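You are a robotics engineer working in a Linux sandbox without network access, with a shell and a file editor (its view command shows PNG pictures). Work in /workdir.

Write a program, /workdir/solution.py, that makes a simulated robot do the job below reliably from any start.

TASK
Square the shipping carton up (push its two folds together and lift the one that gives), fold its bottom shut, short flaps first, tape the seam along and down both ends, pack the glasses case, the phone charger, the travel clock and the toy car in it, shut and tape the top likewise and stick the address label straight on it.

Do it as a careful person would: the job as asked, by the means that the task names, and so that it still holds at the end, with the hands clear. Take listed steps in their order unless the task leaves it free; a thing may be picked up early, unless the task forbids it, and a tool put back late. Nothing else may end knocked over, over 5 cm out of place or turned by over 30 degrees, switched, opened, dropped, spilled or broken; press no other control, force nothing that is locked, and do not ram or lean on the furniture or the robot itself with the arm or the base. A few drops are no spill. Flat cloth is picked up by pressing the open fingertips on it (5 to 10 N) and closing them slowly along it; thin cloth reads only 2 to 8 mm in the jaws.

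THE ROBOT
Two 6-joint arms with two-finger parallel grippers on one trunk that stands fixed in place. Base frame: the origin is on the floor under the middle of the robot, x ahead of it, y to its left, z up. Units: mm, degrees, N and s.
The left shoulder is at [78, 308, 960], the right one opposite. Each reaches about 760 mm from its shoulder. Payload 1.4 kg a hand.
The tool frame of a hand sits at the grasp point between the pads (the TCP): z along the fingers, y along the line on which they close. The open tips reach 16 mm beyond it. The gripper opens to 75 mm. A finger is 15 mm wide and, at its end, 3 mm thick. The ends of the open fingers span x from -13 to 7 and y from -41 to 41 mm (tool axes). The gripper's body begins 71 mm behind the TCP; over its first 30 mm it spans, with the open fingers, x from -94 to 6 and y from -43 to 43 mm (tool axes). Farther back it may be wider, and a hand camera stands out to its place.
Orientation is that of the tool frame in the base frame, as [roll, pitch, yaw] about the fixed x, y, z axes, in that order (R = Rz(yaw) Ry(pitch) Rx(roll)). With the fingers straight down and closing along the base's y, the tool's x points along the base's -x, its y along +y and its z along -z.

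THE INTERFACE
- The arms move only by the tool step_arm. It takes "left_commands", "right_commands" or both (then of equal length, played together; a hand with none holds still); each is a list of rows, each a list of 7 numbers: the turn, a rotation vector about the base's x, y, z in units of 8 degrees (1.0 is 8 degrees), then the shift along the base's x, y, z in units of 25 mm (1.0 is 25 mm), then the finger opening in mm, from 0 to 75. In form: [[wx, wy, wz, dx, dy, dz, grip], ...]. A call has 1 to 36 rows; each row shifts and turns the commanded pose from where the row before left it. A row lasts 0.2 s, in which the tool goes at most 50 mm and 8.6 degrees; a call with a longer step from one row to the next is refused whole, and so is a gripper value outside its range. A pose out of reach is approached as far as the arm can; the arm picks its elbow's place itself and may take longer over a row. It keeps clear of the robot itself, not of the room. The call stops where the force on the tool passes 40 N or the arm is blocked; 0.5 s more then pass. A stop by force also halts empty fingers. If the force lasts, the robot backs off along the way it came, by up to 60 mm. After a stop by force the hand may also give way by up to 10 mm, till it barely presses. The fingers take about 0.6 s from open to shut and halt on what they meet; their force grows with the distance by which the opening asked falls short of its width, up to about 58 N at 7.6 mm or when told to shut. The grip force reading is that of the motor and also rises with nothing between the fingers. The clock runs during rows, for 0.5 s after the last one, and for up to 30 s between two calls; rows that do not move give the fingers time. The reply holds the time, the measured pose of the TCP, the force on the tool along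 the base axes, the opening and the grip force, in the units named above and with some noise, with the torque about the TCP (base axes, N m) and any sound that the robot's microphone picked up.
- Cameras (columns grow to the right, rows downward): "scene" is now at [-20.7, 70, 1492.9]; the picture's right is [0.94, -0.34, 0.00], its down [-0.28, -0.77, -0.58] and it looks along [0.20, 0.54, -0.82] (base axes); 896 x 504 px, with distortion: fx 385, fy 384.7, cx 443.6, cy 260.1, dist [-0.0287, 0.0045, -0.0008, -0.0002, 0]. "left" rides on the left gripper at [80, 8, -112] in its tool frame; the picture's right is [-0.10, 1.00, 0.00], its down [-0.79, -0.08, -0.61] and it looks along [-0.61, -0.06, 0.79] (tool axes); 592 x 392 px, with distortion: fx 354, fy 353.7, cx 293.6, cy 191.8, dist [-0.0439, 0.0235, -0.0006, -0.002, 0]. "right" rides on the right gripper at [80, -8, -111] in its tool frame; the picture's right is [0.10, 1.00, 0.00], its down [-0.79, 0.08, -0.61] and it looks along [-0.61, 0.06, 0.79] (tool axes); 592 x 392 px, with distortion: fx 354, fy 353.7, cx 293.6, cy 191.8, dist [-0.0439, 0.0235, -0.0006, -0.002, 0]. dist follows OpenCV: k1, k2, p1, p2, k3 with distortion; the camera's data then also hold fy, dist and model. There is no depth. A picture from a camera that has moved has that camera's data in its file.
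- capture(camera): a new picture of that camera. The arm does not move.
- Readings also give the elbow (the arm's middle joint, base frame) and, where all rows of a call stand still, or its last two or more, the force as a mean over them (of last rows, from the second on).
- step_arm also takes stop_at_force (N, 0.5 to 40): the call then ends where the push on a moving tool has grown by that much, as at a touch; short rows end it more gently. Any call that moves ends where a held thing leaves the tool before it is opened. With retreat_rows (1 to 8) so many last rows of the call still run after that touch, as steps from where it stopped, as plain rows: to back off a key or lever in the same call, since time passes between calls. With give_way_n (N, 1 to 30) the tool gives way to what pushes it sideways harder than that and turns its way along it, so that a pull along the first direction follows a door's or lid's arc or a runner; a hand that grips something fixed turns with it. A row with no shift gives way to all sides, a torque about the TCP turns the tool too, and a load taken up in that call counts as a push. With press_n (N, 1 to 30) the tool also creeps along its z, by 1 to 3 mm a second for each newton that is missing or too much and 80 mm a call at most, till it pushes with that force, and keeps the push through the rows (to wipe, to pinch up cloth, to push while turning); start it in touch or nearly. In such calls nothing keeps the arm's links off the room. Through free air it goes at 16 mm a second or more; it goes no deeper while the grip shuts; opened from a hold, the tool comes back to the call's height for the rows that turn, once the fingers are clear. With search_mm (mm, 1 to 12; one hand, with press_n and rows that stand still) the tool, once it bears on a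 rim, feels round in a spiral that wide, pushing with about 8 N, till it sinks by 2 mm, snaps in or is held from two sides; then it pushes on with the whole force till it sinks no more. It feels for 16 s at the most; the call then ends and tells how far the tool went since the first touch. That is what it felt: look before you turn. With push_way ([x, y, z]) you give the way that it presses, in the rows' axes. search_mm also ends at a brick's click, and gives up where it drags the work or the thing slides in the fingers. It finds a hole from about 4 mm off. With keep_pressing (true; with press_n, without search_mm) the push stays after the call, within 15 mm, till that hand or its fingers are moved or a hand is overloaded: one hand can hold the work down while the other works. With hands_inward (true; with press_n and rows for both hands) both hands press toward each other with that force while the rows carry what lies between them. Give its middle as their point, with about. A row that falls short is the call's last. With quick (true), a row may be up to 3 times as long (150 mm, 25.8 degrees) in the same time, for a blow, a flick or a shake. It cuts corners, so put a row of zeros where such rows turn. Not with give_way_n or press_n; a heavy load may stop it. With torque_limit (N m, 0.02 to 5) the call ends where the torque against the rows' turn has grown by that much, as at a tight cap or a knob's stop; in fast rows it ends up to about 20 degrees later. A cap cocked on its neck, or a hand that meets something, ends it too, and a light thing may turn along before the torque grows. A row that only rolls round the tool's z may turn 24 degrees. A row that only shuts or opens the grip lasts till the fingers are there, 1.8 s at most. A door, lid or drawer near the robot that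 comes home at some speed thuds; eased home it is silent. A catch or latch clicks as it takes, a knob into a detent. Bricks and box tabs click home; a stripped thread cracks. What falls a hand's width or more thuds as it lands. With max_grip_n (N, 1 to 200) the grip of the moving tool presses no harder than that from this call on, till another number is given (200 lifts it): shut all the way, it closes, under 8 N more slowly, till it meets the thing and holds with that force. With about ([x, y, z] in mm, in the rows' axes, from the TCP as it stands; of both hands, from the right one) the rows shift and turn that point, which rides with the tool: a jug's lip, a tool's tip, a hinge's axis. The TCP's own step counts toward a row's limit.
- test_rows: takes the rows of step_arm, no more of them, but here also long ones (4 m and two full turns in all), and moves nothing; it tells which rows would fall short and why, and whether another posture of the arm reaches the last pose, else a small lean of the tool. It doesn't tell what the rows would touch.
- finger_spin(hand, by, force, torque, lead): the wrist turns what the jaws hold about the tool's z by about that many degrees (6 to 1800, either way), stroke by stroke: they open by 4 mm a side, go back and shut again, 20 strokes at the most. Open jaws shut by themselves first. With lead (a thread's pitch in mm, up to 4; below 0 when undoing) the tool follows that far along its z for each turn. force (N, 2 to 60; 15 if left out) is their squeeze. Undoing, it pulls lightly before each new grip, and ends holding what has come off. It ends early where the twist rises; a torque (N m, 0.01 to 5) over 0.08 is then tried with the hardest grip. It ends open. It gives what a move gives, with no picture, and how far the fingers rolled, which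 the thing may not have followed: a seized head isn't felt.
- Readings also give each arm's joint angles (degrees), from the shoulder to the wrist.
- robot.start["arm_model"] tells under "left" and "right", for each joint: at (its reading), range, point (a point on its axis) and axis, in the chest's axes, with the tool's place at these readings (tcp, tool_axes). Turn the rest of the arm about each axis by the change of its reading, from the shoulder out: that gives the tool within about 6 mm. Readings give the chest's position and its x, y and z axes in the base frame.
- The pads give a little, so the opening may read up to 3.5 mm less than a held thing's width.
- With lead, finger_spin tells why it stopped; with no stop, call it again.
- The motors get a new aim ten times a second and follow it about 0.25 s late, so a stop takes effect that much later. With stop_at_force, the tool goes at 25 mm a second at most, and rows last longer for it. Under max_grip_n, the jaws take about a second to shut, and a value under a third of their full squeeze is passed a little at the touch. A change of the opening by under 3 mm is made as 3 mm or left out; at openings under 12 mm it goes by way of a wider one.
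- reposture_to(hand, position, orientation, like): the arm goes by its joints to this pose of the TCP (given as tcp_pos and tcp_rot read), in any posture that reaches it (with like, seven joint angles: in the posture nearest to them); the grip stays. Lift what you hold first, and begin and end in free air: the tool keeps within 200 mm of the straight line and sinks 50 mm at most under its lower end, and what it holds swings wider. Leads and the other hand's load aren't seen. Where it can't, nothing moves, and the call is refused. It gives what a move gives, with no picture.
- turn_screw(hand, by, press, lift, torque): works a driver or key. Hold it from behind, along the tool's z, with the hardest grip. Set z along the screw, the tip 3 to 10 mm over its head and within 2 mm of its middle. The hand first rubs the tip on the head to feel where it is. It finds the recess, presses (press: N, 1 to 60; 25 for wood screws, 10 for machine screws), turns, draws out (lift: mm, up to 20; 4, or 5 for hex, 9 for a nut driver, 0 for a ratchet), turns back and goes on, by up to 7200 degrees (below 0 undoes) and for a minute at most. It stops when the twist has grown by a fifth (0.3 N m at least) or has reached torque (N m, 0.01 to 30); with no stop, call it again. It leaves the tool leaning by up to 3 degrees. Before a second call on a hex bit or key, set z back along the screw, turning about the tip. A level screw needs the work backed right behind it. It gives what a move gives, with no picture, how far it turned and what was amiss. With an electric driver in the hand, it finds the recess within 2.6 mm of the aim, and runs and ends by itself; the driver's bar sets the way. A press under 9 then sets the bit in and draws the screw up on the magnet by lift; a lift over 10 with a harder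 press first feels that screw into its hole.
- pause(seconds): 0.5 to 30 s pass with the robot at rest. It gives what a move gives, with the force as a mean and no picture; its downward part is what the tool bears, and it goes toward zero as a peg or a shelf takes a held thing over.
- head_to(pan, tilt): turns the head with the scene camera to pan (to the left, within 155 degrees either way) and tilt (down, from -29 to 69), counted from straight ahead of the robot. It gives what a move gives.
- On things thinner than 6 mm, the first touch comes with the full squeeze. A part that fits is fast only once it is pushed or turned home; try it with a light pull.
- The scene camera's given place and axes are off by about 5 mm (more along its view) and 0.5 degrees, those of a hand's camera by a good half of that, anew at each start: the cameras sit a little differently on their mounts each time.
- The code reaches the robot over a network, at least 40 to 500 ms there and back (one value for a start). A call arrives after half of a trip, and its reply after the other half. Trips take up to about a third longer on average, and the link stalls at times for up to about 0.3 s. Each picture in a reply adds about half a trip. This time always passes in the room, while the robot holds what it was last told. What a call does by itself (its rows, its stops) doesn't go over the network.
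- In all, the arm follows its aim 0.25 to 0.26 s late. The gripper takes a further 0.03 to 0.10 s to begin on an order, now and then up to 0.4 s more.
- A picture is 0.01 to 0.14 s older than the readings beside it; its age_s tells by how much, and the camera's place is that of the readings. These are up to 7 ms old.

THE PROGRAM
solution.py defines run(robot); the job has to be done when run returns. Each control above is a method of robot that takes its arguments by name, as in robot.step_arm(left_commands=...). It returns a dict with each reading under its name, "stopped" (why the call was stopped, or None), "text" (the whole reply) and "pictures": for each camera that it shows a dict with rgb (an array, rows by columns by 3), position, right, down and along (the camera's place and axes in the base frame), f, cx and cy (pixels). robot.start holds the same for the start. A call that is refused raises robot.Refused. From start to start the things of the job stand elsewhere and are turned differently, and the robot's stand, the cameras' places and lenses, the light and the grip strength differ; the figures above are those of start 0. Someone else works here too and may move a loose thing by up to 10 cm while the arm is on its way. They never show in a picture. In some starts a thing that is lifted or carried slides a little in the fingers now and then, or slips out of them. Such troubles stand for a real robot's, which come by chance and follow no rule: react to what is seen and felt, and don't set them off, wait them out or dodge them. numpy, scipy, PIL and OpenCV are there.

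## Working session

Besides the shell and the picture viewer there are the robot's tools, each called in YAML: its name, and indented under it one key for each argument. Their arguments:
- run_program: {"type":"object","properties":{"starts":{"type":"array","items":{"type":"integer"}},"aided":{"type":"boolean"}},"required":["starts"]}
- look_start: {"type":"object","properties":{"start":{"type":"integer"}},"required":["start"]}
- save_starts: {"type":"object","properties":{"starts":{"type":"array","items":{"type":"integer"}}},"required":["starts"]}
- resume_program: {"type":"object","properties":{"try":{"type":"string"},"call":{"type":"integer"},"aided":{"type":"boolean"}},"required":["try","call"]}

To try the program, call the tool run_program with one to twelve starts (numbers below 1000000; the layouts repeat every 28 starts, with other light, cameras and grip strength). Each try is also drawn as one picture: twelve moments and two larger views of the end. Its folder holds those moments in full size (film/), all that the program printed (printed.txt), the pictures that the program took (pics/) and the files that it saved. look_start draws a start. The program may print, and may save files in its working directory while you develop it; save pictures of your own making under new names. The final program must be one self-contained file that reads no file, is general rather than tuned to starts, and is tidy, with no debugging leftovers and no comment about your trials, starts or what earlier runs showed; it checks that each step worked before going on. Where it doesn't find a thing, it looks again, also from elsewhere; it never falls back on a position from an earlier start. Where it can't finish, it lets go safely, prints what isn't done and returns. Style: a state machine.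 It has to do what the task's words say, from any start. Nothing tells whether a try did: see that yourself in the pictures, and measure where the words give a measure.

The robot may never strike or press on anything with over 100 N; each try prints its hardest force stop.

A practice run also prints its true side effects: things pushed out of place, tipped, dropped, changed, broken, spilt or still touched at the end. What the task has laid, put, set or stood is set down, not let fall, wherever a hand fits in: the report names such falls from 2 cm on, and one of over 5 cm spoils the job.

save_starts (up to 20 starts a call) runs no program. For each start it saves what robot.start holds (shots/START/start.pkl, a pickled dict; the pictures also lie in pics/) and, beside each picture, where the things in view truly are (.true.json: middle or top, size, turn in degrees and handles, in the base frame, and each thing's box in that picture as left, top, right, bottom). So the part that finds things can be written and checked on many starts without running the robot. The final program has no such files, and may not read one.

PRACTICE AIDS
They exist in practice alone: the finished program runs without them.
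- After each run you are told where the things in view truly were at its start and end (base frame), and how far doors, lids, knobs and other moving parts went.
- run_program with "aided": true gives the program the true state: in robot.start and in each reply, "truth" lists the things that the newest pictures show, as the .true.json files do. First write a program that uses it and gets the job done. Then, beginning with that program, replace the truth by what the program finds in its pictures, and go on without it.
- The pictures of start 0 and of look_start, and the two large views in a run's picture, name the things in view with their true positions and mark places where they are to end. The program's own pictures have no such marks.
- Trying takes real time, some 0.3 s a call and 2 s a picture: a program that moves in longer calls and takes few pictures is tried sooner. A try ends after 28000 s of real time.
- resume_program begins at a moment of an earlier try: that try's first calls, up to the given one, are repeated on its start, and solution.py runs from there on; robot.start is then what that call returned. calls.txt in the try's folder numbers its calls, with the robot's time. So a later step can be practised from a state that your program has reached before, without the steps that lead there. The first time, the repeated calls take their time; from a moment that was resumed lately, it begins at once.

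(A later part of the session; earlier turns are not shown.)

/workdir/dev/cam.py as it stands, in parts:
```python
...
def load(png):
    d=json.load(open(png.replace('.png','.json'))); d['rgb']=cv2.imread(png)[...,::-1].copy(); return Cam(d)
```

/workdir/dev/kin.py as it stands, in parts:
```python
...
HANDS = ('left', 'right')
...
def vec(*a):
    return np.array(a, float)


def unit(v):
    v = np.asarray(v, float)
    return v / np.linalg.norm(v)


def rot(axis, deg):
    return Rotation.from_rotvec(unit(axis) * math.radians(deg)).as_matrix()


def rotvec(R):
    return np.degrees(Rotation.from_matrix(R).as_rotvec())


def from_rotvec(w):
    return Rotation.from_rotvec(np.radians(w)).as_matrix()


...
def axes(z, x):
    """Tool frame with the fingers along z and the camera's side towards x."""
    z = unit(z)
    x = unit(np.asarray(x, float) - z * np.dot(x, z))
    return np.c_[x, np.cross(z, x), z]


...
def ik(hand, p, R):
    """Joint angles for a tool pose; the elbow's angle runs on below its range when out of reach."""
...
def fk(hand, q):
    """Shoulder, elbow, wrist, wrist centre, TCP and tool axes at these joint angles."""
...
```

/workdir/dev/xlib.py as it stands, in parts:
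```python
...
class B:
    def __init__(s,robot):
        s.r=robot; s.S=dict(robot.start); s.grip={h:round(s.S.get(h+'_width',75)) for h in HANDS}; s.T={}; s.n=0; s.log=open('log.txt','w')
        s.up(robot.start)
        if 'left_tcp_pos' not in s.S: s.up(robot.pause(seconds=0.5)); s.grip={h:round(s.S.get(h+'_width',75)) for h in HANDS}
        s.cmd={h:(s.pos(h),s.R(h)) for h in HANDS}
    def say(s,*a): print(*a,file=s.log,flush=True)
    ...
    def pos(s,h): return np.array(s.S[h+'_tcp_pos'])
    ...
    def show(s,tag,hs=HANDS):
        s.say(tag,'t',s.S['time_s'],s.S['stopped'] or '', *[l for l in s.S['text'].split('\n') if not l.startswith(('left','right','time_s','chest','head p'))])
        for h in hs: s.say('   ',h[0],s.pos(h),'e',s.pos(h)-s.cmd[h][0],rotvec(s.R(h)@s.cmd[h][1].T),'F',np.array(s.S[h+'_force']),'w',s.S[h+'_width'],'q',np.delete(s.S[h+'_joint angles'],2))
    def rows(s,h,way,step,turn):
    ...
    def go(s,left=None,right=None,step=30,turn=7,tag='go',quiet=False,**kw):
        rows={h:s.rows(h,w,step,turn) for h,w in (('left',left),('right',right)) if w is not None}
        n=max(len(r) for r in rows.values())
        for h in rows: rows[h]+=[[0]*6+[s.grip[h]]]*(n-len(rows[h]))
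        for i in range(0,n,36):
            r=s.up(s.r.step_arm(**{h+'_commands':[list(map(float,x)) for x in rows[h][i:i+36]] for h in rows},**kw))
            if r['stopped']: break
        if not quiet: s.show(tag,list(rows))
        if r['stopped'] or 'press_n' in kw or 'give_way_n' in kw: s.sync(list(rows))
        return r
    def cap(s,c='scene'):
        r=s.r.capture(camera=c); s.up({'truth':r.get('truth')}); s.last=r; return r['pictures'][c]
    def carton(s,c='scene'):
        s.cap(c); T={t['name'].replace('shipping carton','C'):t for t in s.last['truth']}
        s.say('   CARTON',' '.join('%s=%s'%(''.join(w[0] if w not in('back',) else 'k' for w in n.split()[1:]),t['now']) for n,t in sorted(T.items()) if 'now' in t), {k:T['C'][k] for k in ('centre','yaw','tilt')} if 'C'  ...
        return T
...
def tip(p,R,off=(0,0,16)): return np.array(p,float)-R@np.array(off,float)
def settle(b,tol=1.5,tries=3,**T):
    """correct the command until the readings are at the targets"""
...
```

```bash
cd /workdir && cat solution.py && cat dev/cam.py dev/mont.py dev/crop.py && ls runs && nproc && free -g
```

```text
import sys; sys.path.insert(0,'/workdir/dev')
from xlib import *
def run(robot):
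    b=B(robot)
    b.go(left=[park('left')],quiet=True)
    b.up(robot.head_to(pan=-10,tilt=45))
    c=np.array(b.cap()['position'])
    out=[]
    for k,g in ((0,75),(1,75),(1,0),(2,0)):
        best=None
        for P in [vec(x,y,z) for x in (250,300,350) for y in (-100,0) for z in (1050,1120,1190)]:
            d=unit(P-c)
            for sg in ((1,-1) if k==0 else (1,) if k==1 else (-1,)):
              for a in range(0,360,15):
                z=rot(d,a)@unit(np.cross(d,Z))
                R=axes(z,sg*np.cross(d,z)) if k==0 else axes(z,-sg*d)
                p=P-R@vec(-20,0,-70)
                m=min(margin('right',p,R),10)-np.linalg.norm(P-c)/100
                if p[2]>950 and p[1]<150 and (best is None or m>best[0]): best=(m,p,R)
        b.say(k,best)
        try:
            b.up(robot.reposture_to(hand='right',position=best[1].tolist(),orientation=to_rpy(best[2]).tolist()))
        except robot.Refused as e: b.say(e); continue
        b.sync(); b.go(right=[(None,None,g)]*4)
        out.append((b.cap(),b.pos('right'),b.R('right')))
    pickle.dump(out,open('o.pkl','wb'))
import numpy as np, cv2, json
class Cam:
    def __init__(s,pic):
        s.rgb=pic.get('rgb'); s.p=np.array(pic['position'],float)
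        R=np.c_[pic['right'],pic['down'],pic['along']].astype(float); u,_,v=np.linalg.svd(R); s.R=u@v
        s.K=np.array([[pic['f'],0,pic['cx']],[0,pic.get('fy',pic['f']),pic['cy']],[0,0,1.0]]); s.d=np.array(pic.get('dist',[0]*5),float)
    def project(s,P):
        P=np.asarray(P,float); c=(P-s.p)@s.R; z=np.maximum(c[...,2],1); x,y=c[...,0]/z,c[...,1]/z
        r2=np.minimum(x*x+y*y,3); k1,k2,p1,p2,k3=s.d; g=1+r2*(k1+r2*(k2+r2*k3))
        return np.stack([s.K[0,0]*(x*g+2*p1*x*y+p2*(r2+2*x*x))+s.K[0,2], s.K[1,1]*(y*g+p1*(r2+2*y*y)+2*p2*x*y)+s.K[1,2]],-1)
    def rays(s,uv):
        uv=np.asarray(uv,float); n=cv2.undistortPoints(uv.reshape(-1,1,2),s.K,s.d).reshape(uv.shape)
        return np.concatenate([n,np.ones(n.shape[:-1]+(1,))],-1)@s.R.T
    def at(s,uv,z):
        r=s.rays(uv); return s.p+r*((z-s.p[2])/r[...,2])[...,None]
    def ortho(s,x0,x1,y0,y1,z,res=2.0):
        xs=np.arange(x1,x0,-res); ys=np.arange(y1,y0,-res)
        P=np.stack(np.broadcast_arrays(xs[:,None],ys[None,:],z),-1); uv=s.project(P).astype(np.float32)
        return cv2.remap(s.rgb,uv[...,0],uv[...,1],cv2.INTER_CUBIC)
def load(png):
    d=json.load(open(png.replace('.png','.json'))); d['rgb']=cv2.imread(png)[...,::-1].copy(); return Cam(d)
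import sys
from PIL import Image, ImageDraw
def mont(files,out,cols=2,scale=1.0):
    ims=[Image.open(f).convert('RGB') for f in files]
    ims=[im.resize((int(im.width*scale),int(im.height*scale)),Image.LANCZOS) if scale!=1 else im for im in ims]
    w=max(i.width for i in ims);h=max(i.height for i in ims)
    rows=(len(ims)+cols-1)//cols
    W=Image.new('RGB',(w*cols,h*rows))
    for k,im in enumerate(ims):
        W.paste(im,((k%cols)*w,(k//cols)*h))
        ImageDraw.Draw(W).text(((k%cols)*w+3,(k//cols)*h+3),files[k].split('/')[-1],fill=(255,255,0))
    W.save(out)
if __name__=='__main__':
    mont(sys.argv[4:],sys.argv[1],int(sys.argv[2]),float(sys.argv[3]))
# usage: crop.py run cam out x0 y0 x1 y1 scale cols [first last step]
import sys,glob,cv2,numpy as np
a=sys.argv; fs=sorted(glob.glob(f'{a[1]}/pics/*_{a[2]}.png'))[1:]
x0,y0,x1,y1=map(int,a[4:8]); sc=float(a[8]); cols=int(a[9])
if len(a)>10: fs=fs[slice(*[int(x) for x in a[10:]])]
ims=[]
for f in fs:
    im=cv2.imread(f)[y0:y1,x0:x1]; im=cv2.resize(im,None,fx=sc,fy=sc,interpolation=cv2.INTER_CUBIC if sc>1 else cv2.INTER_AREA)
    im=np.clip(255*(im/255.)**0.75,0,255).astype(np.uint8)
    cv2.putText(im,f.split('/')[-1][:3],(3,14),0,.5,(0,255,255)); ims.append(im)
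while len(ims)%cols: ims.append(ims[0]*0)
cv2.imwrite(a[3],np.vstack([np.hstack(ims[i:i+cols]) for i in range(0,len(ims),cols)]))
003_start10
004_start10
005_start10
006_start0
006_start13
006_start15
006_start22
007_start21
008_start10
009_start27
010_start27
2
               total        used        free      shared  buff/cache   available
Mem:               3           0           3           0           0           3
Swap:              0           0           0
```

look_start:
  start: 27

```text
time_s: 0.0
left_tcp_pos: [273.9, 6.9, 962.8]
left_tcp_rot: [-179.9, 0.6, 179.6]
left_force: [-0.6, 0.9, 0.3]
left_wrist_torque: [-0.01, 0.01, 0.0]
left_width: 74.9
left_gripper_force: 0.1
left_joint angles: [48.8, 26.2, 0.0, 76.1, 77.2, 90.3, 48.4]
left_elbow: [150.0, 197.0, 1196.9]
right_tcp_pos: [346.2, -315.9, 962.0]
right_tcp_rot: [179.6, 0.4, -179.4]
right_force: [-1.2, 0.7, 0.7]
right_wrist_torque: [-0.03, -0.01, 0.03]
right_width: 74.9
right_gripper_force: 0.1
right_joint angles: [-2.9, 12.6, 0.0, 94.6, 72.5, 89.5, -3.5]
right_elbow: [137.0, -304.1, 1218.0]
chest position: [0.1, 0.0, 959.9]
chest axes: [[1.0, -0.0002, 0.0], [0.0002, 1.0, 0.0], [0.0, 0.0, 1.0]]
head pan, tilt: [-14.6, 60.8]
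pictures: runs/011_start27/pics/000_scene.png, runs/011_start27/pics/000_right.png, runs/011_start27/pics/000_left.png
```

```bash
cd /workdir && python3 -c "
import json,glob
for s in (27,):
    for f in sorted(glob.glob(f'shots/{s}/pics/*scene.true.json')):
        d=json.load(open(f))
        for t in (d if isinstance(d,list) else d.get('things',d)): print(t)
"; ls shots/27 shots/27/pics; ls runs/009_start27 runs/009_start27/*; cat runs/009_start27/log.txt | cut -c1-250
```

```text
{'name': 'shipping carton', 'centre': [448.0, 25.0, 742.0], 'size': [220.0, 101.0, 4.0], 'yaw': -88.0, 'tilt': 0, 'foot_top_z': [740.0, 743.0]}
{'name': 'glasses case', 'centre': [306.0, -433.0, 762.0], 'size': [145.0, 54.0, 36.0], 'yaw': 170.0, 'tilt': 0, 'foot_top_z': [744.0, 780.0], 'box': [570, 240, 610, 301]}
{'name': 'shipping carton inside', 'top': [404.0, 24.0, 818.0], 'size': [208.0, 138.0], 'yaw': -88.0}
{'name': 'phone charger', 'centre': [401.0, -361.0, 758.0], 'size': [30.0, 59.0, 28.0], 'yaw': 164.0, 'tilt': 0, 'foot_top_z': [744.0, 772.0], 'box': [529, 235, 556, 251]}
{'name': 'travel clock', 'centre': [328.0, -342.0, 772.0], 'size': [56.0, 28.0, 56.0], 'yaw': 173.0, 'tilt': 0, 'foot_top_z': [744.0, 800.0], 'box': [538, 252, 560, 285]}
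{'name': 'toy car', 'centre': [252.0, -325.0, 763.0], 'size': [40.0, 76.0, 38.0], 'yaw': 171.0, 'tilt': 0, 'foot_top_z': [744.0, 782.0], 'box': [534, 293, 573, 316]}
{'name': 'address label', 'centre': [514.0, -417.0, 815.0], 'size': [76.0, 114.0, 0.0], 'yaw': -96.0, 'tilt': 0, 'foot_top_z': [814.0, 816.0], 'box': [533, 175, 572, 207]}
{'name': 'lost property tray', 'centre': [316.0, -388.0, 747.0], 'size': [240.0, 200.0, 14.0], 'yaw': 168.0, 'tilt': 0, 'foot_top_z': [740.0, 754.0], 'box': [516, 228, 621, 326]}
{'name': 'shipping carton left bottom flap', 'centre': [362.0, 58.0, 748.0], 'handles': [[333.0, 33.0, 749.0]], 'moves': 'turns', 'axis': [0.03, -1.0, 0.03], 'pivot': [400.0, 59.0, 748.0], 'now': 0.0, 'shut_open': [90.0, 0.0], 'box': [336, 277, 406, 326]}
{'name': 'shipping carton front bottom flap', 'centre': [359.0, 22.0, 742.0], 'handles': [[328.0, 57.0, 742.0]], 'moves': 'turns', 'axis': [-0.03, 1.0, 0.0], 'pivot': [397.0, 24.0, 742.0], 'now': 0.0, 'shut_open': [90.0, 0.0], 'box': [341, 280, 438, 329]}
{'name': 'shipping carton back bottom flap', 'centre': [364.0, -127.0, 751.0], 'handles': [[335.0, -164.0, 751.0]], 'moves': 'turns', 'axis': [0.03, -1.0, 0.0], 'pivot': [402.0, -126.0, 751.0], 'now': 0.0, 'shut_open': [90.0, 0.0], 'box': [402, 255, 502, 308]}
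{'name': 'shipping carton right bottom flap', 'centre': [369.0, -162.0, 744.0], 'handles': [[338.0, -139.0, 744.0]], 'moves': 'turns', 'axis': [-0.03, 1.0, -0.03], 'pivot': [407.0, -161.0, 744.0], 'now': -0.0, 'shut_open': [90.0, 0.0]}
{'name': 'shipping carton left wall', 'centre': [447.0, 60.0, 748.0], 'moves': 'turns', 'axis': [-1.0, -0.03, 0.0], 'pivot': [449.0, -15.0, 749.0], 'now': 2.0, 'shut_open': [90.0, 0.0], 'box': [329, 260, 399, 295]}
{'name': 'shipping carton right wall', 'centre': [453.0, -160.0, 744.0], 'moves': 'turns', 'axis': [-1.0, -0.03, 0.0], 'pivot': [451.0, -85.0, 743.0], 'now': 2.0, 'shut_open': [90.0, 0.0]}
{'name': 'label feeder', 'centre': [540.0, -420.0, 777.0], 'size': [120.0, 118.0, 75.0], 'yaw': -96.0, 'tilt': 0, 'foot_top_z': [740.0, 815.0], 'box': [515, 176, 572, 216]}
{'name': 'shipping carton back wall', 'centre': [452.0, -125.0, 751.0], 'moves': 'turns', 'axis': [-1.0, -0.03, 0.0], 'pivot': [456.0, -235.0, 749.0], 'now': 178.0, 'shut_open': [90.0, 0.0], 'box': [396, 220, 493, 279]}
shots/27:
pics
start.pkl

shots/27/pics:
000_left.json
000_left.png
000_left.true.json
000_right.json
000_right.png
000_right.true.json
000_scene.json
000_scene.png
000_scene.true.json
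runs/009_start27/calls.txt
runs/009_start27/film.png
runs/009_start27/log.txt
runs/009_start27/printed.txt
runs/009_start27/solution.py

runs/009_start27:
calls.txt
film
film.png
log.txt
pics
printed.txt
solution.py

runs/009_start27/film:
00_0s.png
01_6s.png
02_10s.png
03_13s.png
04_19s.png
05_22s.png
06_30s.png
07_33s.png
08_43s.png
09_43s.png
10_55s.png
11_55s.png

runs/009_start27/pics:
000_left.json
000_left.png
000_right.json
000_right.png
000_scene.json
000_scene.png
004_left.json
004_left.png
005_right.json
005_right.png
006_scene.json
006_scene.png
008_left.json
008_left.png
009_right.json
009_right.png
010_scene.json
010_scene.png
012_scene.json
012_scene.png
013_right.json
013_right.png
015_scene.json
015_scene.png
016_right.json
016_right.png
018_scene.json
018_scene.png
019_right.json
019_right.png
021_scene.json
021_scene.png
022_right.json
022_right.png
024_scene.json
024_scene.png
025_right.json
025_right.png
027_scene.json
027_scene.png
028_right.json
028_right.png
030_scene.json
030_scene.png
031_right.json
031_right.png
033_scene.json
033_scene.png
036_scene.json
036_scene.png
039_scene.json
039_scene.png
down t 5.6 
    l [460.4 162.7 770.4] e [17.3 -3.5 31.1] [-1.9 -4.7 -0.7] F [-5.   0.  11.6] w 0.0 q [ 2.  52.1 91.6 28.1 43.3  4.9]
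    r [ 460.3 -228.3  772. ] e [ 3.6 -3.1 13.4] [-0.4 -0.7 -0.1] F [-1.8 -1.9  4.7] w 74.9 q [ 0.5 51.5 82.5 46.  65.4 -1.6]
in t 9.5 
    l [475.1 131.2 766.4] e [30.6  4.9 27.1] [-1.5 -7.8 -0.1] F [-3.   3.2  9.9] w 0.0 q [ 6.1 52.6 91.7 19.8 44.9 11.4]
    r [ 461.4 -220.5  768.3] e [  6.1 -35.3   9.7] [-6.  -0.2 -1.7] F [ 1.7 -7.5  7.8] w 74.9 q [ 3.3 51.2 82.4 45.2 71.   3.1]
   CARTON kbf=0.0 ktf=0.0 kw=178.0 ftf=0.0 lbf=0.0 ltf=0.0 lw=2.0 rtf=-0.0 rw=2.0 {'centre': [448.0, 25.0, 742.0], 'yaw': -88.0, 'tilt': 0}
lift 5 t 12.7 
    r [ 452.5 -189.1  780.6] e [ -2.8  -4.5 -11. ] [-0.9  1.1  0.1] F [ 1.5  0.3 -1.8] w 74.9 q [ 5.8 50.3 82.7 46.4 65.9  4.1]
   CARTON kbf=0.0 ktf=0.0 kw=178.0 fbf=0.0 ftf=0.0 lbf=0.0 ltf=0.0 lw=2.0 rtf=-0.0 rw=2.0 {'centre': [447.0, 40.0, 742.0], 'yaw': -89.0, 'tilt': 0}
lift 15 t 15.5 
    r [ 451.8 -184.7  806.6] e [ -3.4  -4.6 -10.8] [-0.8  1.2 -0.1] F [-0.7  0.7 -0.7] w 74.9 q [ 6.3 47.5 81.4 50.3 65.8  4.8]
   CARTON kbf=0.0 ktf=0.0 kw=178.0 ftf=0.0 lbf=0.0 ltf=0.0 lw=2.0 rtf=-0.0 rw=2.0 {'centre': [447.0, 41.0, 742.0], 'yaw': -89.0, 'tilt': 0}
lift 30 t 18.6 
    r [ 452.8 -168.4  842.6] e [ -1.8  -3.3 -11. ] [-0.7  1.2  0. ] F [-0.9  0.2 -1.3] w 74.9 q [ 8.3 44.6 77.7 55.9 65.7  7. ]
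   CARTON kbf=0.0 ktf=0.0 kw=178.0 ftf=0.0 lbf=0.0 ltf=0.0 lw=2.0 rtf=-0.0 rw=2.0 {'centre': [447.0, 41.0, 742.0], 'yaw': -89.0, 'tilt': 0}
lift 50 t 22.3 
    r [ 452.  -137.2  884.8] e [ -1.5  -3.4 -10.5] [-0.9  1.1  0. ] F [ 0.3  0.1 -0.7] w 74.9 q [11.  42.4 72.9 60.9 62.1 10.2]
   CARTON kbf=0.0 ktf=0.0 kw=178.0 fbf=0.0 ftf=0.0 lbf=0.0 ltf=0.0 lw=2.0 rw=2.0 {'centre': [447.0, 41.0, 742.0], 'yaw': -89.0, 'tilt': 0}
lift 70 t 26.0 
    r [451.9 -93.9 913.5] e [-0.2 -2.8 -9.6] [-1.1  0.8 -0.2] F [-2.5 -0.2 -1.2] w 74.9 q [15.2 41.9 68.5 62.2 58.8 15.7]
   CARTON kbf=0.0 ktf=0.0 kw=178.0 fbf=0.0 ftf=0.0 lbf=0.0 ltf=0.0 lw=2.0 {'centre': [447.0, 41.0, 742.0], 'yaw': -89.0, 'tilt': 0}
lift 90 t 29.5 
    r [450.  -45.6 933.4] e [-0.3 -3.4 -0.2] [-0.5 -0.2 -0.1] F [0.9 0.  0.6] w 74.9 q [19.8 41.8 65.9 59.3 55.6 21.9]
   CARTON kbf=0.0 ktf=0.0 kw=178.0 fbf=0.0 ftf=0.0 lbf=0.0 ltf=0.0 lw=2.0 {'centre': [447.0, 41.0, 742.0], 'yaw': -89.0, 'tilt': 0}
lift 110 t 33.0 
    r [448.    3.  926.7] e [-0.6 -3.5  0.7] [-0.7 -0.1 -0.1] F [-2.9 -1.2  0. ] w 74.9 q [24.3 44.1 65.5 52.4 53.3 28.4]
   CARTON kbf=0.0 ktf=0.0 kw=178.0 fbf=0.0 ftf=0.0 lbf=0.0 ltf=0.0 lw=2.0 {'centre': [447.0, 41.0, 742.0], 'yaw': -89.0, 'tilt': 0}
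go t 36.8 
    r [451.3 -92.1 976.1] e [-0.8  1.3 -9.9] [-0.8  1.1  0. ] F [-0.5  1.  -0.6] w 74.9 q [13.  40.3 60.3 71.3 50.4 14.3]
   CARTON kbf=0.0 ktf=0.0 kw=178.0 fbf=0.0 ftf=0.0 lbf=0.0 ltf=0.0 lw=2.0 {'centre': [447.0, 41.0, 742.0], 'yaw': -89.0, 'tilt': 0}
go t 43.1 
    l [440.3 203.8 934.6] e [-1.4 -2.4 -4.7] [-0.8  1.3  0. ] F [-0.2  0.  -0.9] w 0.0 q [-3.3 37.1 77.4 68.2 44.2 -1.9]
   CARTON kbf=0.0 ktf=0.0 kw=178.0 fbf=0.0 ftf=0.0 lbf=0.0 ltf=0.0 lw=2.0 {'centre': [447.0, 41.0, 742.0], 'yaw': -89.0, 'tilt': 0}
   CARTON kbf=0.0 ktf=0.0 kw=178.0 fbf=0.0 ftf=0.0 lbf=0.0 ltf=0.0 lw=2.0 {'centre': [447.0, 41.0, 742.0], 'yaw': -89.0, 'tilt': 0}
```

View /workdir/runs/011_start27/pics/000_scene.png

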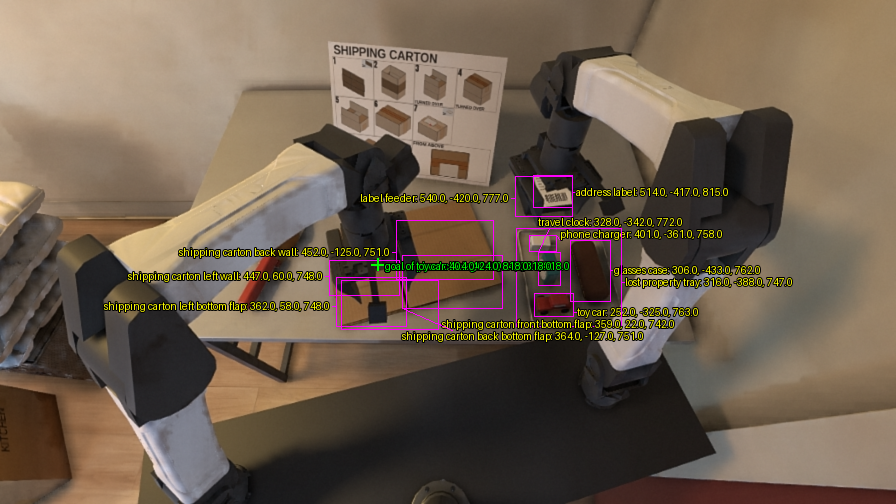

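```bash
cd /workdir && cat runs/009_start27/solution.py; python3 - <<'E'
import json,glob
for s in range(28):
    T={}
    for f in sorted(glob.glob(f'shots/{s}/pics/*.true.json')):
        d=json.load(open(f))
        for t in (d if isinstance(d,list) else d.get('things',d)): T[t['name']]=t
    def g(n):
        for k in T:
            if k==n: 
                t=T[k]; return '%5d %5d %4d'%(t['centre'][0],t['centre'][1],t.get('yaw',0))
        return '    -     -    -'
    gun=[k for k in T if 'gun' in k or 'dispenser' in k]
    print(s,'C',g('shipping carton'),'| G',g(gun[0]) if gun else '','| T',g('lost property tray'),'| L',g('address label'))
E
```

```text
import sys; sys.path.insert(0,'/workdir/dev')
from xlib import *
def side(d,a,x=-X):
    d=unit(d); a=np.radians(a); return axes(d*np.sin(a)-Z*np.cos(a),x)
def run(robot):
    b=B(robot)
    C=vec(448,25,740); u=rot(Z,-88)@X; v=rot(Z,-88)@Y
    RL,RR=side(u,45,-v),side(-u,25,-v)
    oL=(0,0,16); oR=(0,-38,16)
    pl=C-u*130; pr=C+u*278
    b.go(left=[(tip(pl+Z*150,RL,oL),RL,0),(tip(pl+Z*20,RL,oL),RL)],right=[(tip(pr+Z*150,RR,oR),RR,75),(tip(pr+Z*20,RR,oR),RR)],quiet=True)
    b.go(left=[(tip(pl-Z*12,RL,oL),RL)],right=[(tip(pr-Z*12,RR,oR),RR)],step=5,tag='down')
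    b.cap('left');b.cap('right');b.cap()
    b.go(left=[(b.cmd['left'][0]+u*40,)],right=[(b.cmd['right'][0]-u*40,)],step=4,tag='in')
    b.cap('left');b.cap('right');b.carton()
    p0=b.cmd['right'][0]+Z*20
    for th in (5,15,30,50,70,90,110):
        t=np.radians(th); R=side(-u,25+max(0,th-30)*0.2,-v)
        b.go(right=[(p0+RR@np.array(oR)-R@np.array(oR)+Z*150*np.sin(t)-u*150*(1-np.cos(t)),R)],step=5,tag='lift %d'%th)
        b.carton(); b.cap('right')
    b.go(right=[(b.cmd['right'][0]+u*100+Z*60,)],step=10)
    b.carton()
    b.go(left=[(b.cmd['left'][0]-u*60+Z*20,),(b.cmd['left'][0]-u*80+Z*200,)],step=10)
    b.carton()
    robot.pause(seconds=10)
    b.carton()
0 C     -     -    - | G  | T   404   218  -35 | L   499   394  -35
1 C     -     -    - | G  | T   267  -412 -124 | L   446  -502 -124
2 C   483   195  -57 | G  | T   573  -264  -76 | L   767  -206  -73
3 C   470   129 -112 | G  | T   432  -280  -89 | L   600  -232  -75
4 C   363   254  -48 | G  | T     -     -    - | L   754   -11  -55
5 C   440    84 -104 | G  | T   280  -361   90 | L   496  -348 -104
6 C     -     -    - | G  | T   503  -380 -115 | L   718  -343  -68
7 C   499   232  -80 | G  | T   553  -170  100 | L   732  -202  -65
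8 C   462   203  -75 | G  | T   537  -275   27 | L   702  -152  -78
9 C     -     -    - | G  | T   419  -186  -86 | L   604  -231  -71
10 C     -     -    - | G  | T   392  -323  -83 | L   580  -325  -82
11 C   526   170  -94 | G  | T   555  -276  -65 | L   741  -232  -79
12 C     -     -    - | G  | T   386  -367  -96 | L   554  -431  -96
13 C     -     -    - | G  | T   255  -410   85 | L   490  -402  -94
14 C   425   262  -93 | G  | T     -     -    - | L   684  -139 -106
15 C   429   206   14 | G  | T   492  -164   94 | L   714  -111  -48
16 C   359   252  -77 | G   342   538    4 | T   489  -177  -80 | L     -     -    -
17 C   499     9  -78 | G  | T   364  -418    1 | L   574  -423  -84
18 C   489   204  -94 | G  | T     -     -    - | L   725  -243  -56
19 C     -     -    - | G  | T   517  -230   88 | L     -     -    -
20 C     -     -    - | G  | T   428  -353   84 | L   596  -297  -96
21 C   459   247  -89 | G  | T     -     -    - | L   703  -145  -53
22 C   383   -57 -102 | G  | T   238  -547 -122 | L   446  -522  -99
23 C     -     -    - | G  | T   237  -431 -114 | L   401  -494 -124
24 C     -     -    - | G   357   476    6 | T   484  -150  -79 | L   679  -130  -95
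25 C   493   -20  -96 | G  | T   345  -389 -101 | L   560  -439  -79
26 C   520    21  -94 | G  | T   442  -415  -75 | L   665  -358 -101
27 C   448    25  -88 | G  | T   316  -388  168 | L   514  -417  -96
```

```bash
cd /workdir && cat >> dev/xlib.py <<'E'
def side(d,a,x=-X):
    """fingers lean towards d by a degrees, closing along d; camera towards x"""
    d=unit(d); a=np.radians(a); return axes(d*np.sin(a)-Z*np.cos(a),x)
def touch(b,h,d,dist=40,f=5,step=4,tag='touch'):
    r=b.go(**{h:[(b.cmd[h][0]+unit(d)*dist,)]},step=step,stop_at_force=f,tag=tag)
    return r
def creep(b,h,target,axis,tol=1.0,tries=6,gain=1.0):
    """bring the reading along axis to target"""
    for i in range(tries):
        e=target-b.pos(h)@axis
        if abs(e)<tol: break
        b.go(**{h:[(b.cmd[h][0]+axis*e*gain,)]},quiet=True)
    b.say('  creep',h,i,round(b.pos(h)@axis-target,1),'off',b.cmd[h][0]-b.pos(h),'F',np.array(b.S[h+'_force']))
E
cat > solution.py <<'E'
import sys; sys.path.insert(0,'/workdir/dev')
from xlib import *
def run(robot):
    b=B(robot)
    C=vec(448,25,740); u=rot(Z,-88)@X; v=rot(Z,-88)@Y
    RL,RR=side(u,0,-v),side(-u,20,-v)
    oL=(0,0,16); oR=(0,-38,16)
    pl=C-u*126-v*25; pr=C+u*278
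    b.go(left=[(tip(pl+Z*150,RL,oL),RL,0),(tip(pl+Z*25,RL,oL),RL)],right=[(tip(pr+Z*150,RR,oR),RR,75),(tip(pr+Z*25,RR,oR),RR)],quiet=True)
    settle(b,left=(tip(pl+Z*25,RL,oL),RL),right=(tip(pr+Z*25,RR,oR),RR))
    for h in HANDS:
        touch(b,h,-Z,50); z=b.pos(h)[2]
        b.go(**{h:[(b.cmd[h][0]+Z*6,)]},tag='up')
        creep(b,h,z+1.5,Z,gain=2)
    b.cap('left');b.cap('right');b.cap()
    b.go(left=[(b.cmd['left'][0]+u*35,)],right=[(b.cmd['right'][0]-u*35,)],step=4,tag='in')
    b.go(left=[(b.cmd['left'][0]+u*15,)],right=[(b.cmd['right'][0]-u*15,)],step=4,tag='in')
    b.cap('left');b.cap('right');b.carton()
    p0=b.cmd['right'][0]+Z*5
    for th in (5,15,30,50):
        t=np.radians(th)
        b.go(right=[(p0+Z*150*np.sin(t)-u*150*(1-np.cos(t)),RR)],step=5,tag='lift %d'%th)
        b.carton(); b.cap('right')
E
```

```text
(no output)
```

run_program:
  starts: [27]
  aided: true

```text
start 27: the program ran to its end; ended at 31 s after 28 calls; force stops 0; side effects: lp carton right is still touched; lp carton left is still touched; picture: runs/012_start27/film.png
truly, at the start (base frame, mm): shipping carton middle [448.0, 25.0, 742.0], turned -88.0 degrees; glasses case middle [306.0, -433.0, 762.0], turned 170.0 degrees; shipping carton inside top [404.0, 24.0, 818.0], turned -88.0 degrees; phone charger middle [401.0, -361.0, 758.0], turned 164.0 degrees; travel clock middle [328.0, -342.0, 772.0], turned 173.0 degrees; toy car middle [252.0, -325.0, 763.0], turned 171.0 degrees; address label middle [514.0, -417.0, 815.0], turned -96.0 degrees; lost property tray middle [316.0, -388.0, 747.0], turned 168.0 degrees; shipping carton left bottom flap middle [362.0, 58.0, 748.0], turned to 0.0 degrees (shut 90.0, open 0.0); shipping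 carton front bottom flap middle [359.0, 22.0, 742.0], turned to 0.0 degrees (shut 90.0, open 0.0); shipping carton back bottom flap middle [364.0, -127.0, 751.0], turned to 0.0 degrees (shut 90.0, open 0.0); shipping carton right bottom flap middle [369.0, -162.0, 744.0], turned to -0.0 degrees (shut 90.0, open 0.0); shipping carton left wall middle [447.0, 60.0, 748.0], turned to 2.0 degrees (shut 90.0, open 0.0); shipping carton right wall middle [453.0, -160.0, 744.0], turned to 2.0 degrees (shut 90.0, open 0.0); label feeder middle [540.0, -420.0, 777.0], turned -96.0 degrees; shipping carton back wall middle [452.0, -125.0, 751.0], turned to 178.0 degrees (shut 90.0, open 0.0)
truly, at the end (base frame, mm): shipping carton middle [443.0, 40.0, 777.0], turned -85.0 degrees; shipping carton inside top [397.0, 60.0, 850.0], turned -85.0 degrees; phone charger middle [401.0, -361.0, 758.0], turned 164.0 degrees; travel clock middle [328.0, -342.0, 772.0], turned 173.0 degrees; toy car middle [252.0, -325.0, 763.0], turned 171.0 degrees; shipping carton right wall middle [459.0, -134.0, 840.0], turned to 2.0 degrees (shut 90.0, open 0.0); shipping carton left wall middle [440.0, 75.0, 772.0], turned to 2.0 degrees (shut 90.0, open 0.0); shipping carton back wall middle [456.0, -99.0, 835.0], turned to 178.0 degrees (shut 90.0, open 0.0); shipping carton left bottom flap middle [356.0, 67.0, 772.0], turned to 0.0 degrees (shut 90.0, open 0.0); shipping carton right top flap middle [544.0, -126.0, 840.0], turned to -0.0 degrees (shut 90.0, open 0.0); shipping carton right bottom flap middle [374.0, -141.0, 840.0], turned to -0.0 degrees (shut 90.0, open 0.0); shipping carton back top flap middle [544.0, -91.0, 835.0], turned to 0.0 degrees (shut 90.0, open 0.0); shipping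 carton back bottom flap middle [367.0, -107.0, 835.0], turned to 0.0 degrees (shut 90.0, open 0.0); shipping carton front bottom flap middle [355.0, 32.0, 777.0], turned to 0.0 degrees (shut 90.0, open 0.0); shipping carton left top flap middle [525.0, 82.0, 772.0], turned to 0.0 degrees (shut 90.0, open 0.0); shipping carton front top flap middle [532.0, 48.0, 777.0], turned to 0.0 degrees (shut 90.0, open 0.0)
truly, parts that move: shipping carton left bottom flap turns from 90 (shut) to 0 (open) degrees: 0 at the start, 0 to 0 on the way, 0 at the end; shipping carton front bottom flap turns from 90 (shut) to 0 (open) degrees: 0 at the start, 0 to 0 on the way, 0 at the end; shipping carton back bottom flap turns from 90 (shut) to 0 (open) degrees: 0 at the start, 0 to 0 on the way, 0 at the end; shipping carton right bottom flap turns from 90 (shut) to 0 (open) degrees: -0 at the start, -0 to -0 on the way, -0 at the end; shipping carton left wall turns from 90 (shut) to 0 (open) degrees: 2 at the start, 2 to 2 on the way, 2 at the end; shipping carton right wall turns from 90 (shut) to 0 (open) degrees: 2 at the start, 2 to 2 on the way, 2 at the end; shipping carton back wall turns from 90 (shut) to 0 (open) degrees: 178 at the start, 178 to 178 on the way, 178 at the end; shipping carton right top flap turns from 90 (shut) to 0 (open) degrees: -0 at the start, -0 to -0 on the way, -0 at the end
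```

```bash
cd /workdir && cat runs/012_start27/log.txt | cut -c1-220; ls runs/012_start27/film runs/012_start27/pics
```

```text
  settled left 2 [-1.9  0.5 -2.3] [-0.1  0.3  0. ] off [-1.5  1.1 -5.4] [ 0.1  0.4 -0.1] F [ 0.5  0.1 -0.4] w 0.0
  settled right 2 [-0.8  2.  -2.1] [ 0.1  0.4 -0.3] off [ 0.2  4.3 -2.1] [ 0.2  0.2 -0.2] F [ 0.1 -0.1  0.4] w 74.9
touch t 8.8 stopped in row 10 (left hand): the force on the tool changed by as much as was asked; the commanded pose now lies on the row's line, as far along as the tool got stopped in row 10 (left hand): the force on th
    l [420.1 148.7 756.3] e [ 3.  -2.4 30.7] [-0.5 -0.6  0.1] F [0.8 0.8 2.3] w 0.0 q [20.2 48.7 88.1 42.9 89.7 22.2]
up t 9.8 
    l [419.3 148.8 756.9] e [-0.8  0.1 -5.4] [ 0.1  0.2 -0.1] F [-1.3  0.8 -0.6] w 0.0 q [20.3 48.7 88.1 43.1 89.7 22.2]
  creep left 0 -0.9 off [ 0.8 -0.1  5.4] F [-1.3  0.8 -0.6]
touch t 12.5 stopped in row 10 (right hand): the force on the tool changed by as much as was asked; the commanded pose now lies on the row's line, as far along as the tool got stopped in row 10 (right hand): the force on
    r [ 459.4 -221.2  769.8] e [ 2.5 -2.8 28.9] [-0.1 -0.7 -0.2] F [ 0.8 -0.9  2.2] w 74.9 q [ 2.9 50.8 83.  45.2 69.9  1.4]
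up t 13.5 
    r [ 458.7 -221.4  770.6] e [-0.7 -0.2 -5.2] [-0.   0.1 -0. ] F [-0.3 -0.7  0. ] w 74.9 q [ 2.9 50.7 83.  45.4 69.9  1.4]
  creep right 0 -0.7 off [0.7 0.2 5.2] F [-0.3 -0.7  0. ]
in t 17.1 
    l [418.2 127.8 759.5] e [-3.1 14.1 -2.8] [ 2.1  0.7 -0.3] F [-2.9  4.1 -0.1] w 0.0 q [23.6 50.6 83.7 46.8 91.4 25.3]
    r [ 455.7 -199.8  769.5] e [ -2.5 -13.6  -6.3] [-1.8  0.8 -0.2] F [-0.7 -2.6 -0.1] w 74.9 q [ 6.4 50.7 83.  44.9 71.8  5.3]
in t 18.7 
    l [413.6 126.1 759.8] e [-8.2 27.4 -2.5] [ 4.7  1.8 -0.5] F [-2.3  6.6  0.1] w 0.0 q [24.7 52.  81.4 50.  93.3 26.4]
    r [ 457.3 -196.8  767.4] e [ -0.4 -25.6  -8.4] [-4.2  0.2 -0.5] F [ 0.9 -5.2  0.5] w 74.9 q [ 7.6 50.7 83.  44.3 74.3  6.7]
   CARTON kbf=0.0 ktf=0.0 kw=178.0 fbf=0.0 ftf=0.0 lbf=0.0 ltf=0.0 lw=2.0 rtf=-0.0 {'centre': [444.0, 24.0, 742.0], 'yaw': -86.0, 'tilt': 0}
lift 5 t 21.3 
    r [ 460.3 -195.6  781.3] e [  2.7 -24.9 -12.6] [-4.3 -0.  -0.7] F [ 1.4 -5.3 -1.9] w 74.9 q [ 7.7 50.1 80.5 47.7 74.4  6.7]
   CARTON kbf=0.0 ktf=0.0 kw=178.0 fbf=0.0 ftf=0.0 lbf=0.0 ltf=0.0 lw=2.0 rtf=-0.0 {'centre': [445.0, 25.0, 746.0], 'yaw': -86.0, 'tilt': 2}
lift 15 t 23.9 
    r [ 459.1 -193.5  804.6] e [  1.6 -27.4 -15. ] [-4.5  0.2 -0.6] F [ 1.6 -5.1 -1.6] w 74.9 q [ 8.1 47.7 79.1 51.6 74.5  6.9]
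   CARTON kbf=0.0 ktf=0.0 kw=178.0 fbf=0.0 ftf=0.0 lbf=0.0 ltf=0.0 lw=2.0 rbf=-0.0 rtf=-0.0 rw=2.0 {'centre': [444.0, 25.0, 753.0], 'yaw': -86.0, 'tilt': 6}
lift 30 t 27.0 
    r [ 459.8 -183.6  841.3] e [  2.8 -32.5 -14.5] [-5.6 -0.1 -0.7] F [ 2.4 -6.4 -0.4] w 74.9 q [ 9.7 45.  75.  58.  75.7  8.6]
   CARTON kbf=0.0 ktf=0.0 kw=178.0 fbf=0.0 lbf=0.0 ltf=0.0 lw=2.0 rbf=-0.0 rtf=-0.0 rw=2.0 {'centre': [444.0, 30.0, 764.0], 'yaw': -86.0, 'tilt': 12}
lift 50 t 30.6 
    r [ 461.6 -162.4  884.6] e [  5.8 -44.7 -11.1] [-7.8 -0.4 -0.8] F [  0.6 -10.4   1.6] w 74.9 q [13.  44.  66.3 67.  78.1 12.2]
   CARTON kbf=0.0 ktf=0.0 kw=178.0 fbf=0.0 ftf=0.0 lbf=0.0 ltf=0.0 lw=2.0 rbf=-0.0 rtf=-0.0 rw=2.0 {'centre': [443.0, 40.0, 777.0], 'yaw': -85.0, 'tilt': 19}
runs/012_start27/film:
00_0s.png
01_5s.png
02_13s.png
03_13s.png
04_14s.png
05_20s.png
06_22s.png
07_24s.png
08_27s.png
09_27s.png
10_31s.png
11_31s.png

runs/012_start27/pics:
000_left.json
000_left.png
000_right.json
000_right.png
000_scene.json
000_scene.png
011_left.json
011_left.png
012_right.json
012_right.png
013_scene.json
013_scene.png
016_left.json
016_left.png
017_right.json
017_right.png
018_scene.json
018_scene.png
020_scene.json
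020_scene.png
021_right.json
021_right.png
023_scene.json
023_scene.png
024_right.json
024_right.png
026_scene.json
026_scene.png
027_right.json
027_right.png
029_scene.json
029_scene.png
030_right.json
030_right.png
```

View /workdir/runs/012_start27/film.png

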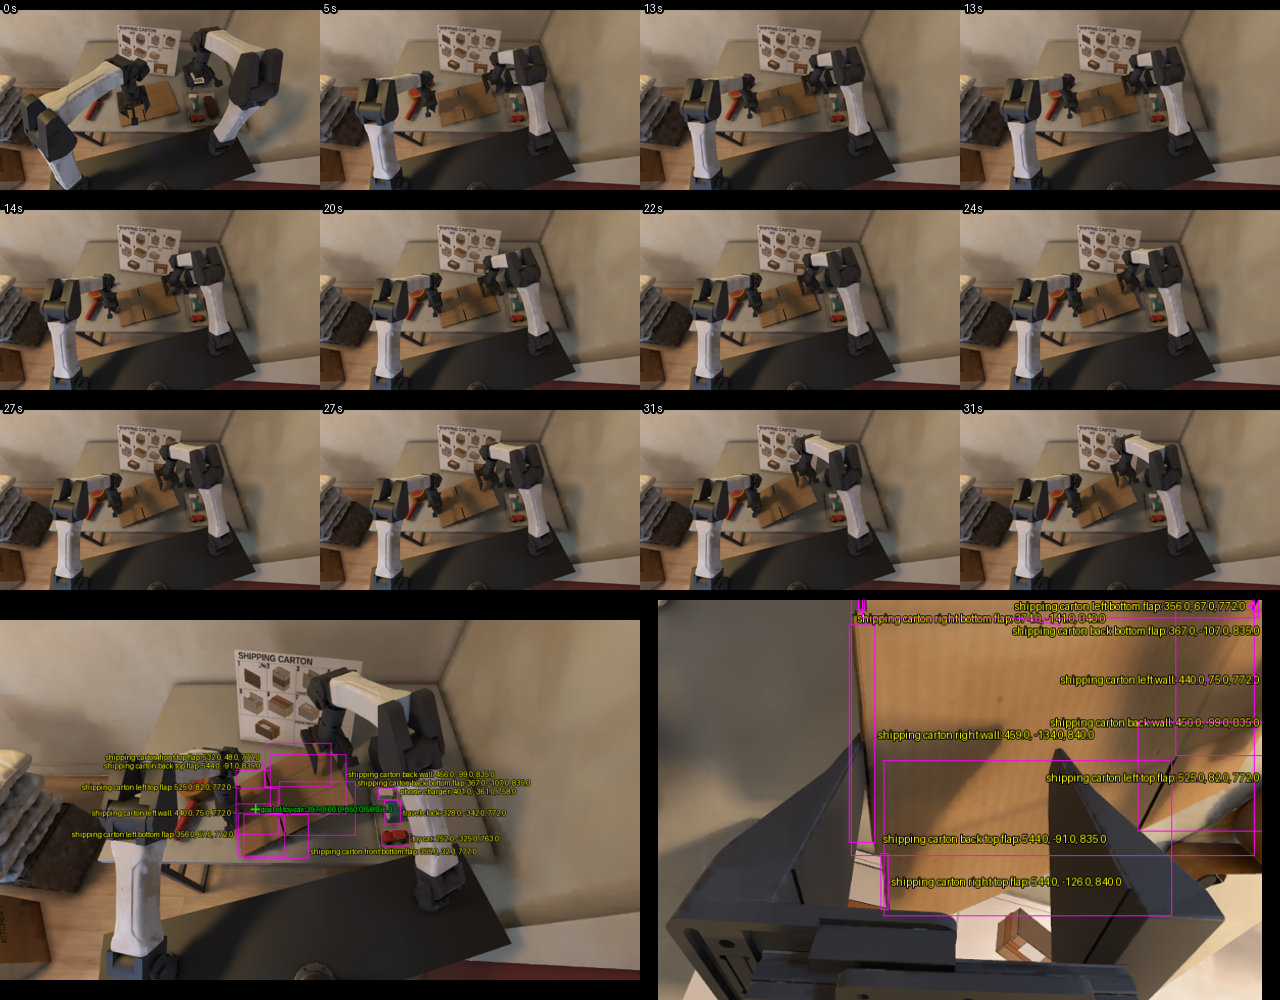

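```bash
cd /workdir && cat runs/012_start27/calls.txt | cut -c1-100 | head -30 && python3 - <<'E'
import re
s=open('dev/xlib.py').read()
s=s.replace("        if not quiet: s.show(tag,list(rows))\n","        if not r['stopped']:\n            for h in rows: print(json.dumps([h,list(ik(h,*s.cmd[h])),list(map(float,np.delete(r[h+'_joint angles'],2))),list(r[h+'_force']),list(r[h+'_wrist_torque']),list(r[h+'_tcp_pos']),list(r[h+'_tcp_rot'])]),file=s.data,flush=True)\n        if not quiet: s.show(tag,list(rows))\n")
s=s.replace("s.log=open('log.txt','w')","s.log=open('log.txt','w'); s.data=open('data.txt','w')")
s=s.replace("s.S['stopped'] or '', *[l for l in s.S['text'].split('\\n') if not l.startswith(('left','right','time_s','chest','head p'))])","(s.S['stopped'] or '')[:70], *[l[:150] for l in s.S['text'].split('\\n') if not l.startswith(('left','right','time_s','chest','head p','stopped'))])")
open('dev/xlib.py','w').write(s)
E
cat >> dev/kin.py <<'E'


def jacobian(hand, q):
    """Shift (mm) and turn (rad) of the tool for a radian of each joint."""
    _, _, _, _, p, R = fk(hand, q)
    columns = []
    for step in np.eye(6) * 0.01:
        _, _, _, _, p1, R1 = fk(hand, q + step)
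        columns.append(np.r_[p1 - p, np.radians(rotvec(R1 @ R.T))] / math.radians(0.01))
    return np.array(columns).T
E
cat > solution.py <<'E'
import sys; sys.path.insert(0,'/workdir/dev')
from xlib import *
def run(robot):
    b=B(robot)
    C=vec(448,25,740); u=rot(Z,-88)@X; v=rot(Z,-88)@Y
    RL,RR=side(u,0,-v),side(-u,20,-v)
    PL,PR=b.pos('left'),b.pos('right')
    b.cmd['left']=(b.pos('left')+vec(0.8,0,5.4),b.R('left')); b.cmd['right']=(b.pos('right')+vec(.7,.2,5.2),b.R('right'))
    b.go(left=[(b.cmd['left'][0]+u*35,)],right=[(b.cmd['right'][0]-u*35,)],step=4,tag='in')
    for k in range(7):
        b.go(left=[(b.cmd['left'][0]+u*15,from_rotvec(rotvec(RL@b.R('left').T)*0.7)@b.cmd['left'][1])],right=[(b.cmd['right'][0]-u*15+Z*2,from_rotvec(rotvec(RR@b.R('right').T)*0.7)@b.cmd['right'][1])],step=4,tag='in')
        b.carton()
E
```

```text
1 3.3 s step_arm
2 4.2 s step_arm
3 5.1 s step_arm
4 6.1 s step_arm
5 8.8 s step_arm
6 9.8 s step_arm
7 12.5 s step_arm
8 13.5 s step_arm
9 13.7 s capture
10 14.1 s capture
11 14.4 s capture
12 17.1 s step_arm
13 18.7 s step_arm
14 18.9 s capture
15 19.3 s capture
16 19.6 s capture
17 21.3 s step_arm
18 21.5 s capture
19 21.9 s capture
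20 23.9 s step_arm
21 24.2 s capture
22 24.5 s capture
23 27.0 s step_arm
24 27.2 s capture
25 27.6 s capture
26 30.6 s step_arm
27 30.9 s capture
28 31.2 s capture
```

resume_program:
  try: "012_start27"
  call: 10
  aided: true

```text
start 27: the program ran to its end; ended at 30 s after 15 calls; force stops 0; side effects: lp carton right is still touched; lp carton left is still touched; picture: runs/013_start27/film.png
truly, at the start (base frame, mm): shipping carton middle [448.0, 25.0, 742.0], turned -88.0 degrees; glasses case middle [306.0, -433.0, 762.0], turned 170.0 degrees; shipping carton inside top [404.0, 24.0, 818.0], turned -88.0 degrees; phone charger middle [401.0, -361.0, 758.0], turned 164.0 degrees; travel clock middle [328.0, -342.0, 772.0], turned 173.0 degrees; toy car middle [252.0, -325.0, 763.0], turned 171.0 degrees; address label middle [514.0, -417.0, 815.0], turned -96.0 degrees; lost property tray middle [316.0, -388.0, 747.0], turned 168.0 degrees; shipping carton left bottom flap middle [362.0, 58.0, 748.0], turned to 0.0 degrees (shut 90.0, open 0.0); shipping carton front bottom flap middle [359.0, 22.0, 742.0], turned to 0.0 degrees (shut 90.0, open 0.0); shipping carton back bottom flap middle [364.0, -127.0, 751.0], turned to 0.0 degrees (shut 90.0, open 0.0); shipping carton right bottom flap middle [369.0, -162.0, 744.0], turned to -0.0 degrees (shut 90.0, open 0.0); shipping carton left wall middle [447.0, 60.0, 748.0], turned to 2.0 degrees (shut 90.0, open 0.0); shipping carton right wall middle [453.0, -160.0, 744.0], turned to 2.0 degrees (shut 90.0, open 0.0); label feeder middle [540.0, -420.0, 777.0], turned -96.0 degrees; shipping carton back wall middle [452.0, -125.0, 751.0], turned to 178.0 degrees (shut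 90.0, open 0.0)
truly, at the end (base frame, mm): shipping carton middle [450.0, 28.0, 742.0], turned -83.0 degrees; shipping carton inside top [406.0, 22.0, 819.0], turned -83.0 degrees; phone charger middle [401.0, -361.0, 758.0], turned 164.0 degrees; travel clock middle [328.0, -342.0, 772.0], turned 173.0 degrees; toy car middle [252.0, -325.0, 763.0], turned 171.0 degrees; shipping carton back wall middle [469.0, -121.0, 751.0], turned to 178.0 degrees (shut 90.0, open 0.0); shipping carton left wall middle [445.0, 63.0, 748.0], turned to 2.0 degrees (shut 90.0, open 0.0); shipping carton left bottom flap middle [361.0, 52.0, 748.0], turned to 0.0 degrees (shut 90.0, open 0.0); shipping carton back top flap middle [557.0, -109.0, 751.0], turned to 0.0 degrees (shut 90.0, open 0.0); shipping carton back bottom flap middle [381.0, -132.0, 751.0], turned to 0.0 degrees (shut 90.0, open 0.0); shipping carton front bottom flap middle [362.0, 17.0, 742.0], turned to 0.0 degrees (shut 90.0, open 0.0); shipping carton left top flap middle [530.0, 74.0, 748.0], turned to 0.0 degrees (shut 90.0, open 0.0); shipping carton front top flap middle [538.0, 39.0, 742.0], turned to 0.0 degrees (shut 90.0, open 0.0); red tape gun middle [549.0, 262.0, 769.0], turned -29.0 degrees; label feeder middle [540.0, -420.0, 777.0], turned -96.0 degrees; lost property tray middle [316.0, -388.0, 747.0], turned 168.0 degrees
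truly, parts that move: shipping carton left bottom flap turns from 90 (shut) to 0 (open) degrees: 0 at the start, 0 to 0 on the way, 0 at the end; shipping carton front bottom flap turns from 90 (shut) to 0 (open) degrees: 0 at the start, 0 to 0 on the way, 0 at the end; shipping carton back bottom flap turns from 90 (shut) to 0 (open) degrees: 0 at the start, 0 to 0 on the way, 0 at the end; shipping carton right bottom flap turns from 90 (shut) to 0 (open) degrees: -0 at the start, -0 to -0 on the way, -0 at the end; shipping carton left wall turns from 90 (shut) to 0 (open) degrees: 2 at the start, 2 to 2 on the way, 2 at the end; shipping carton right wall turns from 90 (shut) to 0 (open) degrees: 2 at the start, 2 to 2 on the way, 2 at the end; shipping carton back wall turns from 90 (shut) to 0 (open) degrees: 178 at the start, 178 to 178 on the way, 178 at the end; shipping carton right top flap turns from 90 (shut) to 0 (open) degrees: -0 at the start, -0 to -0 on the way, -0 at the end
```

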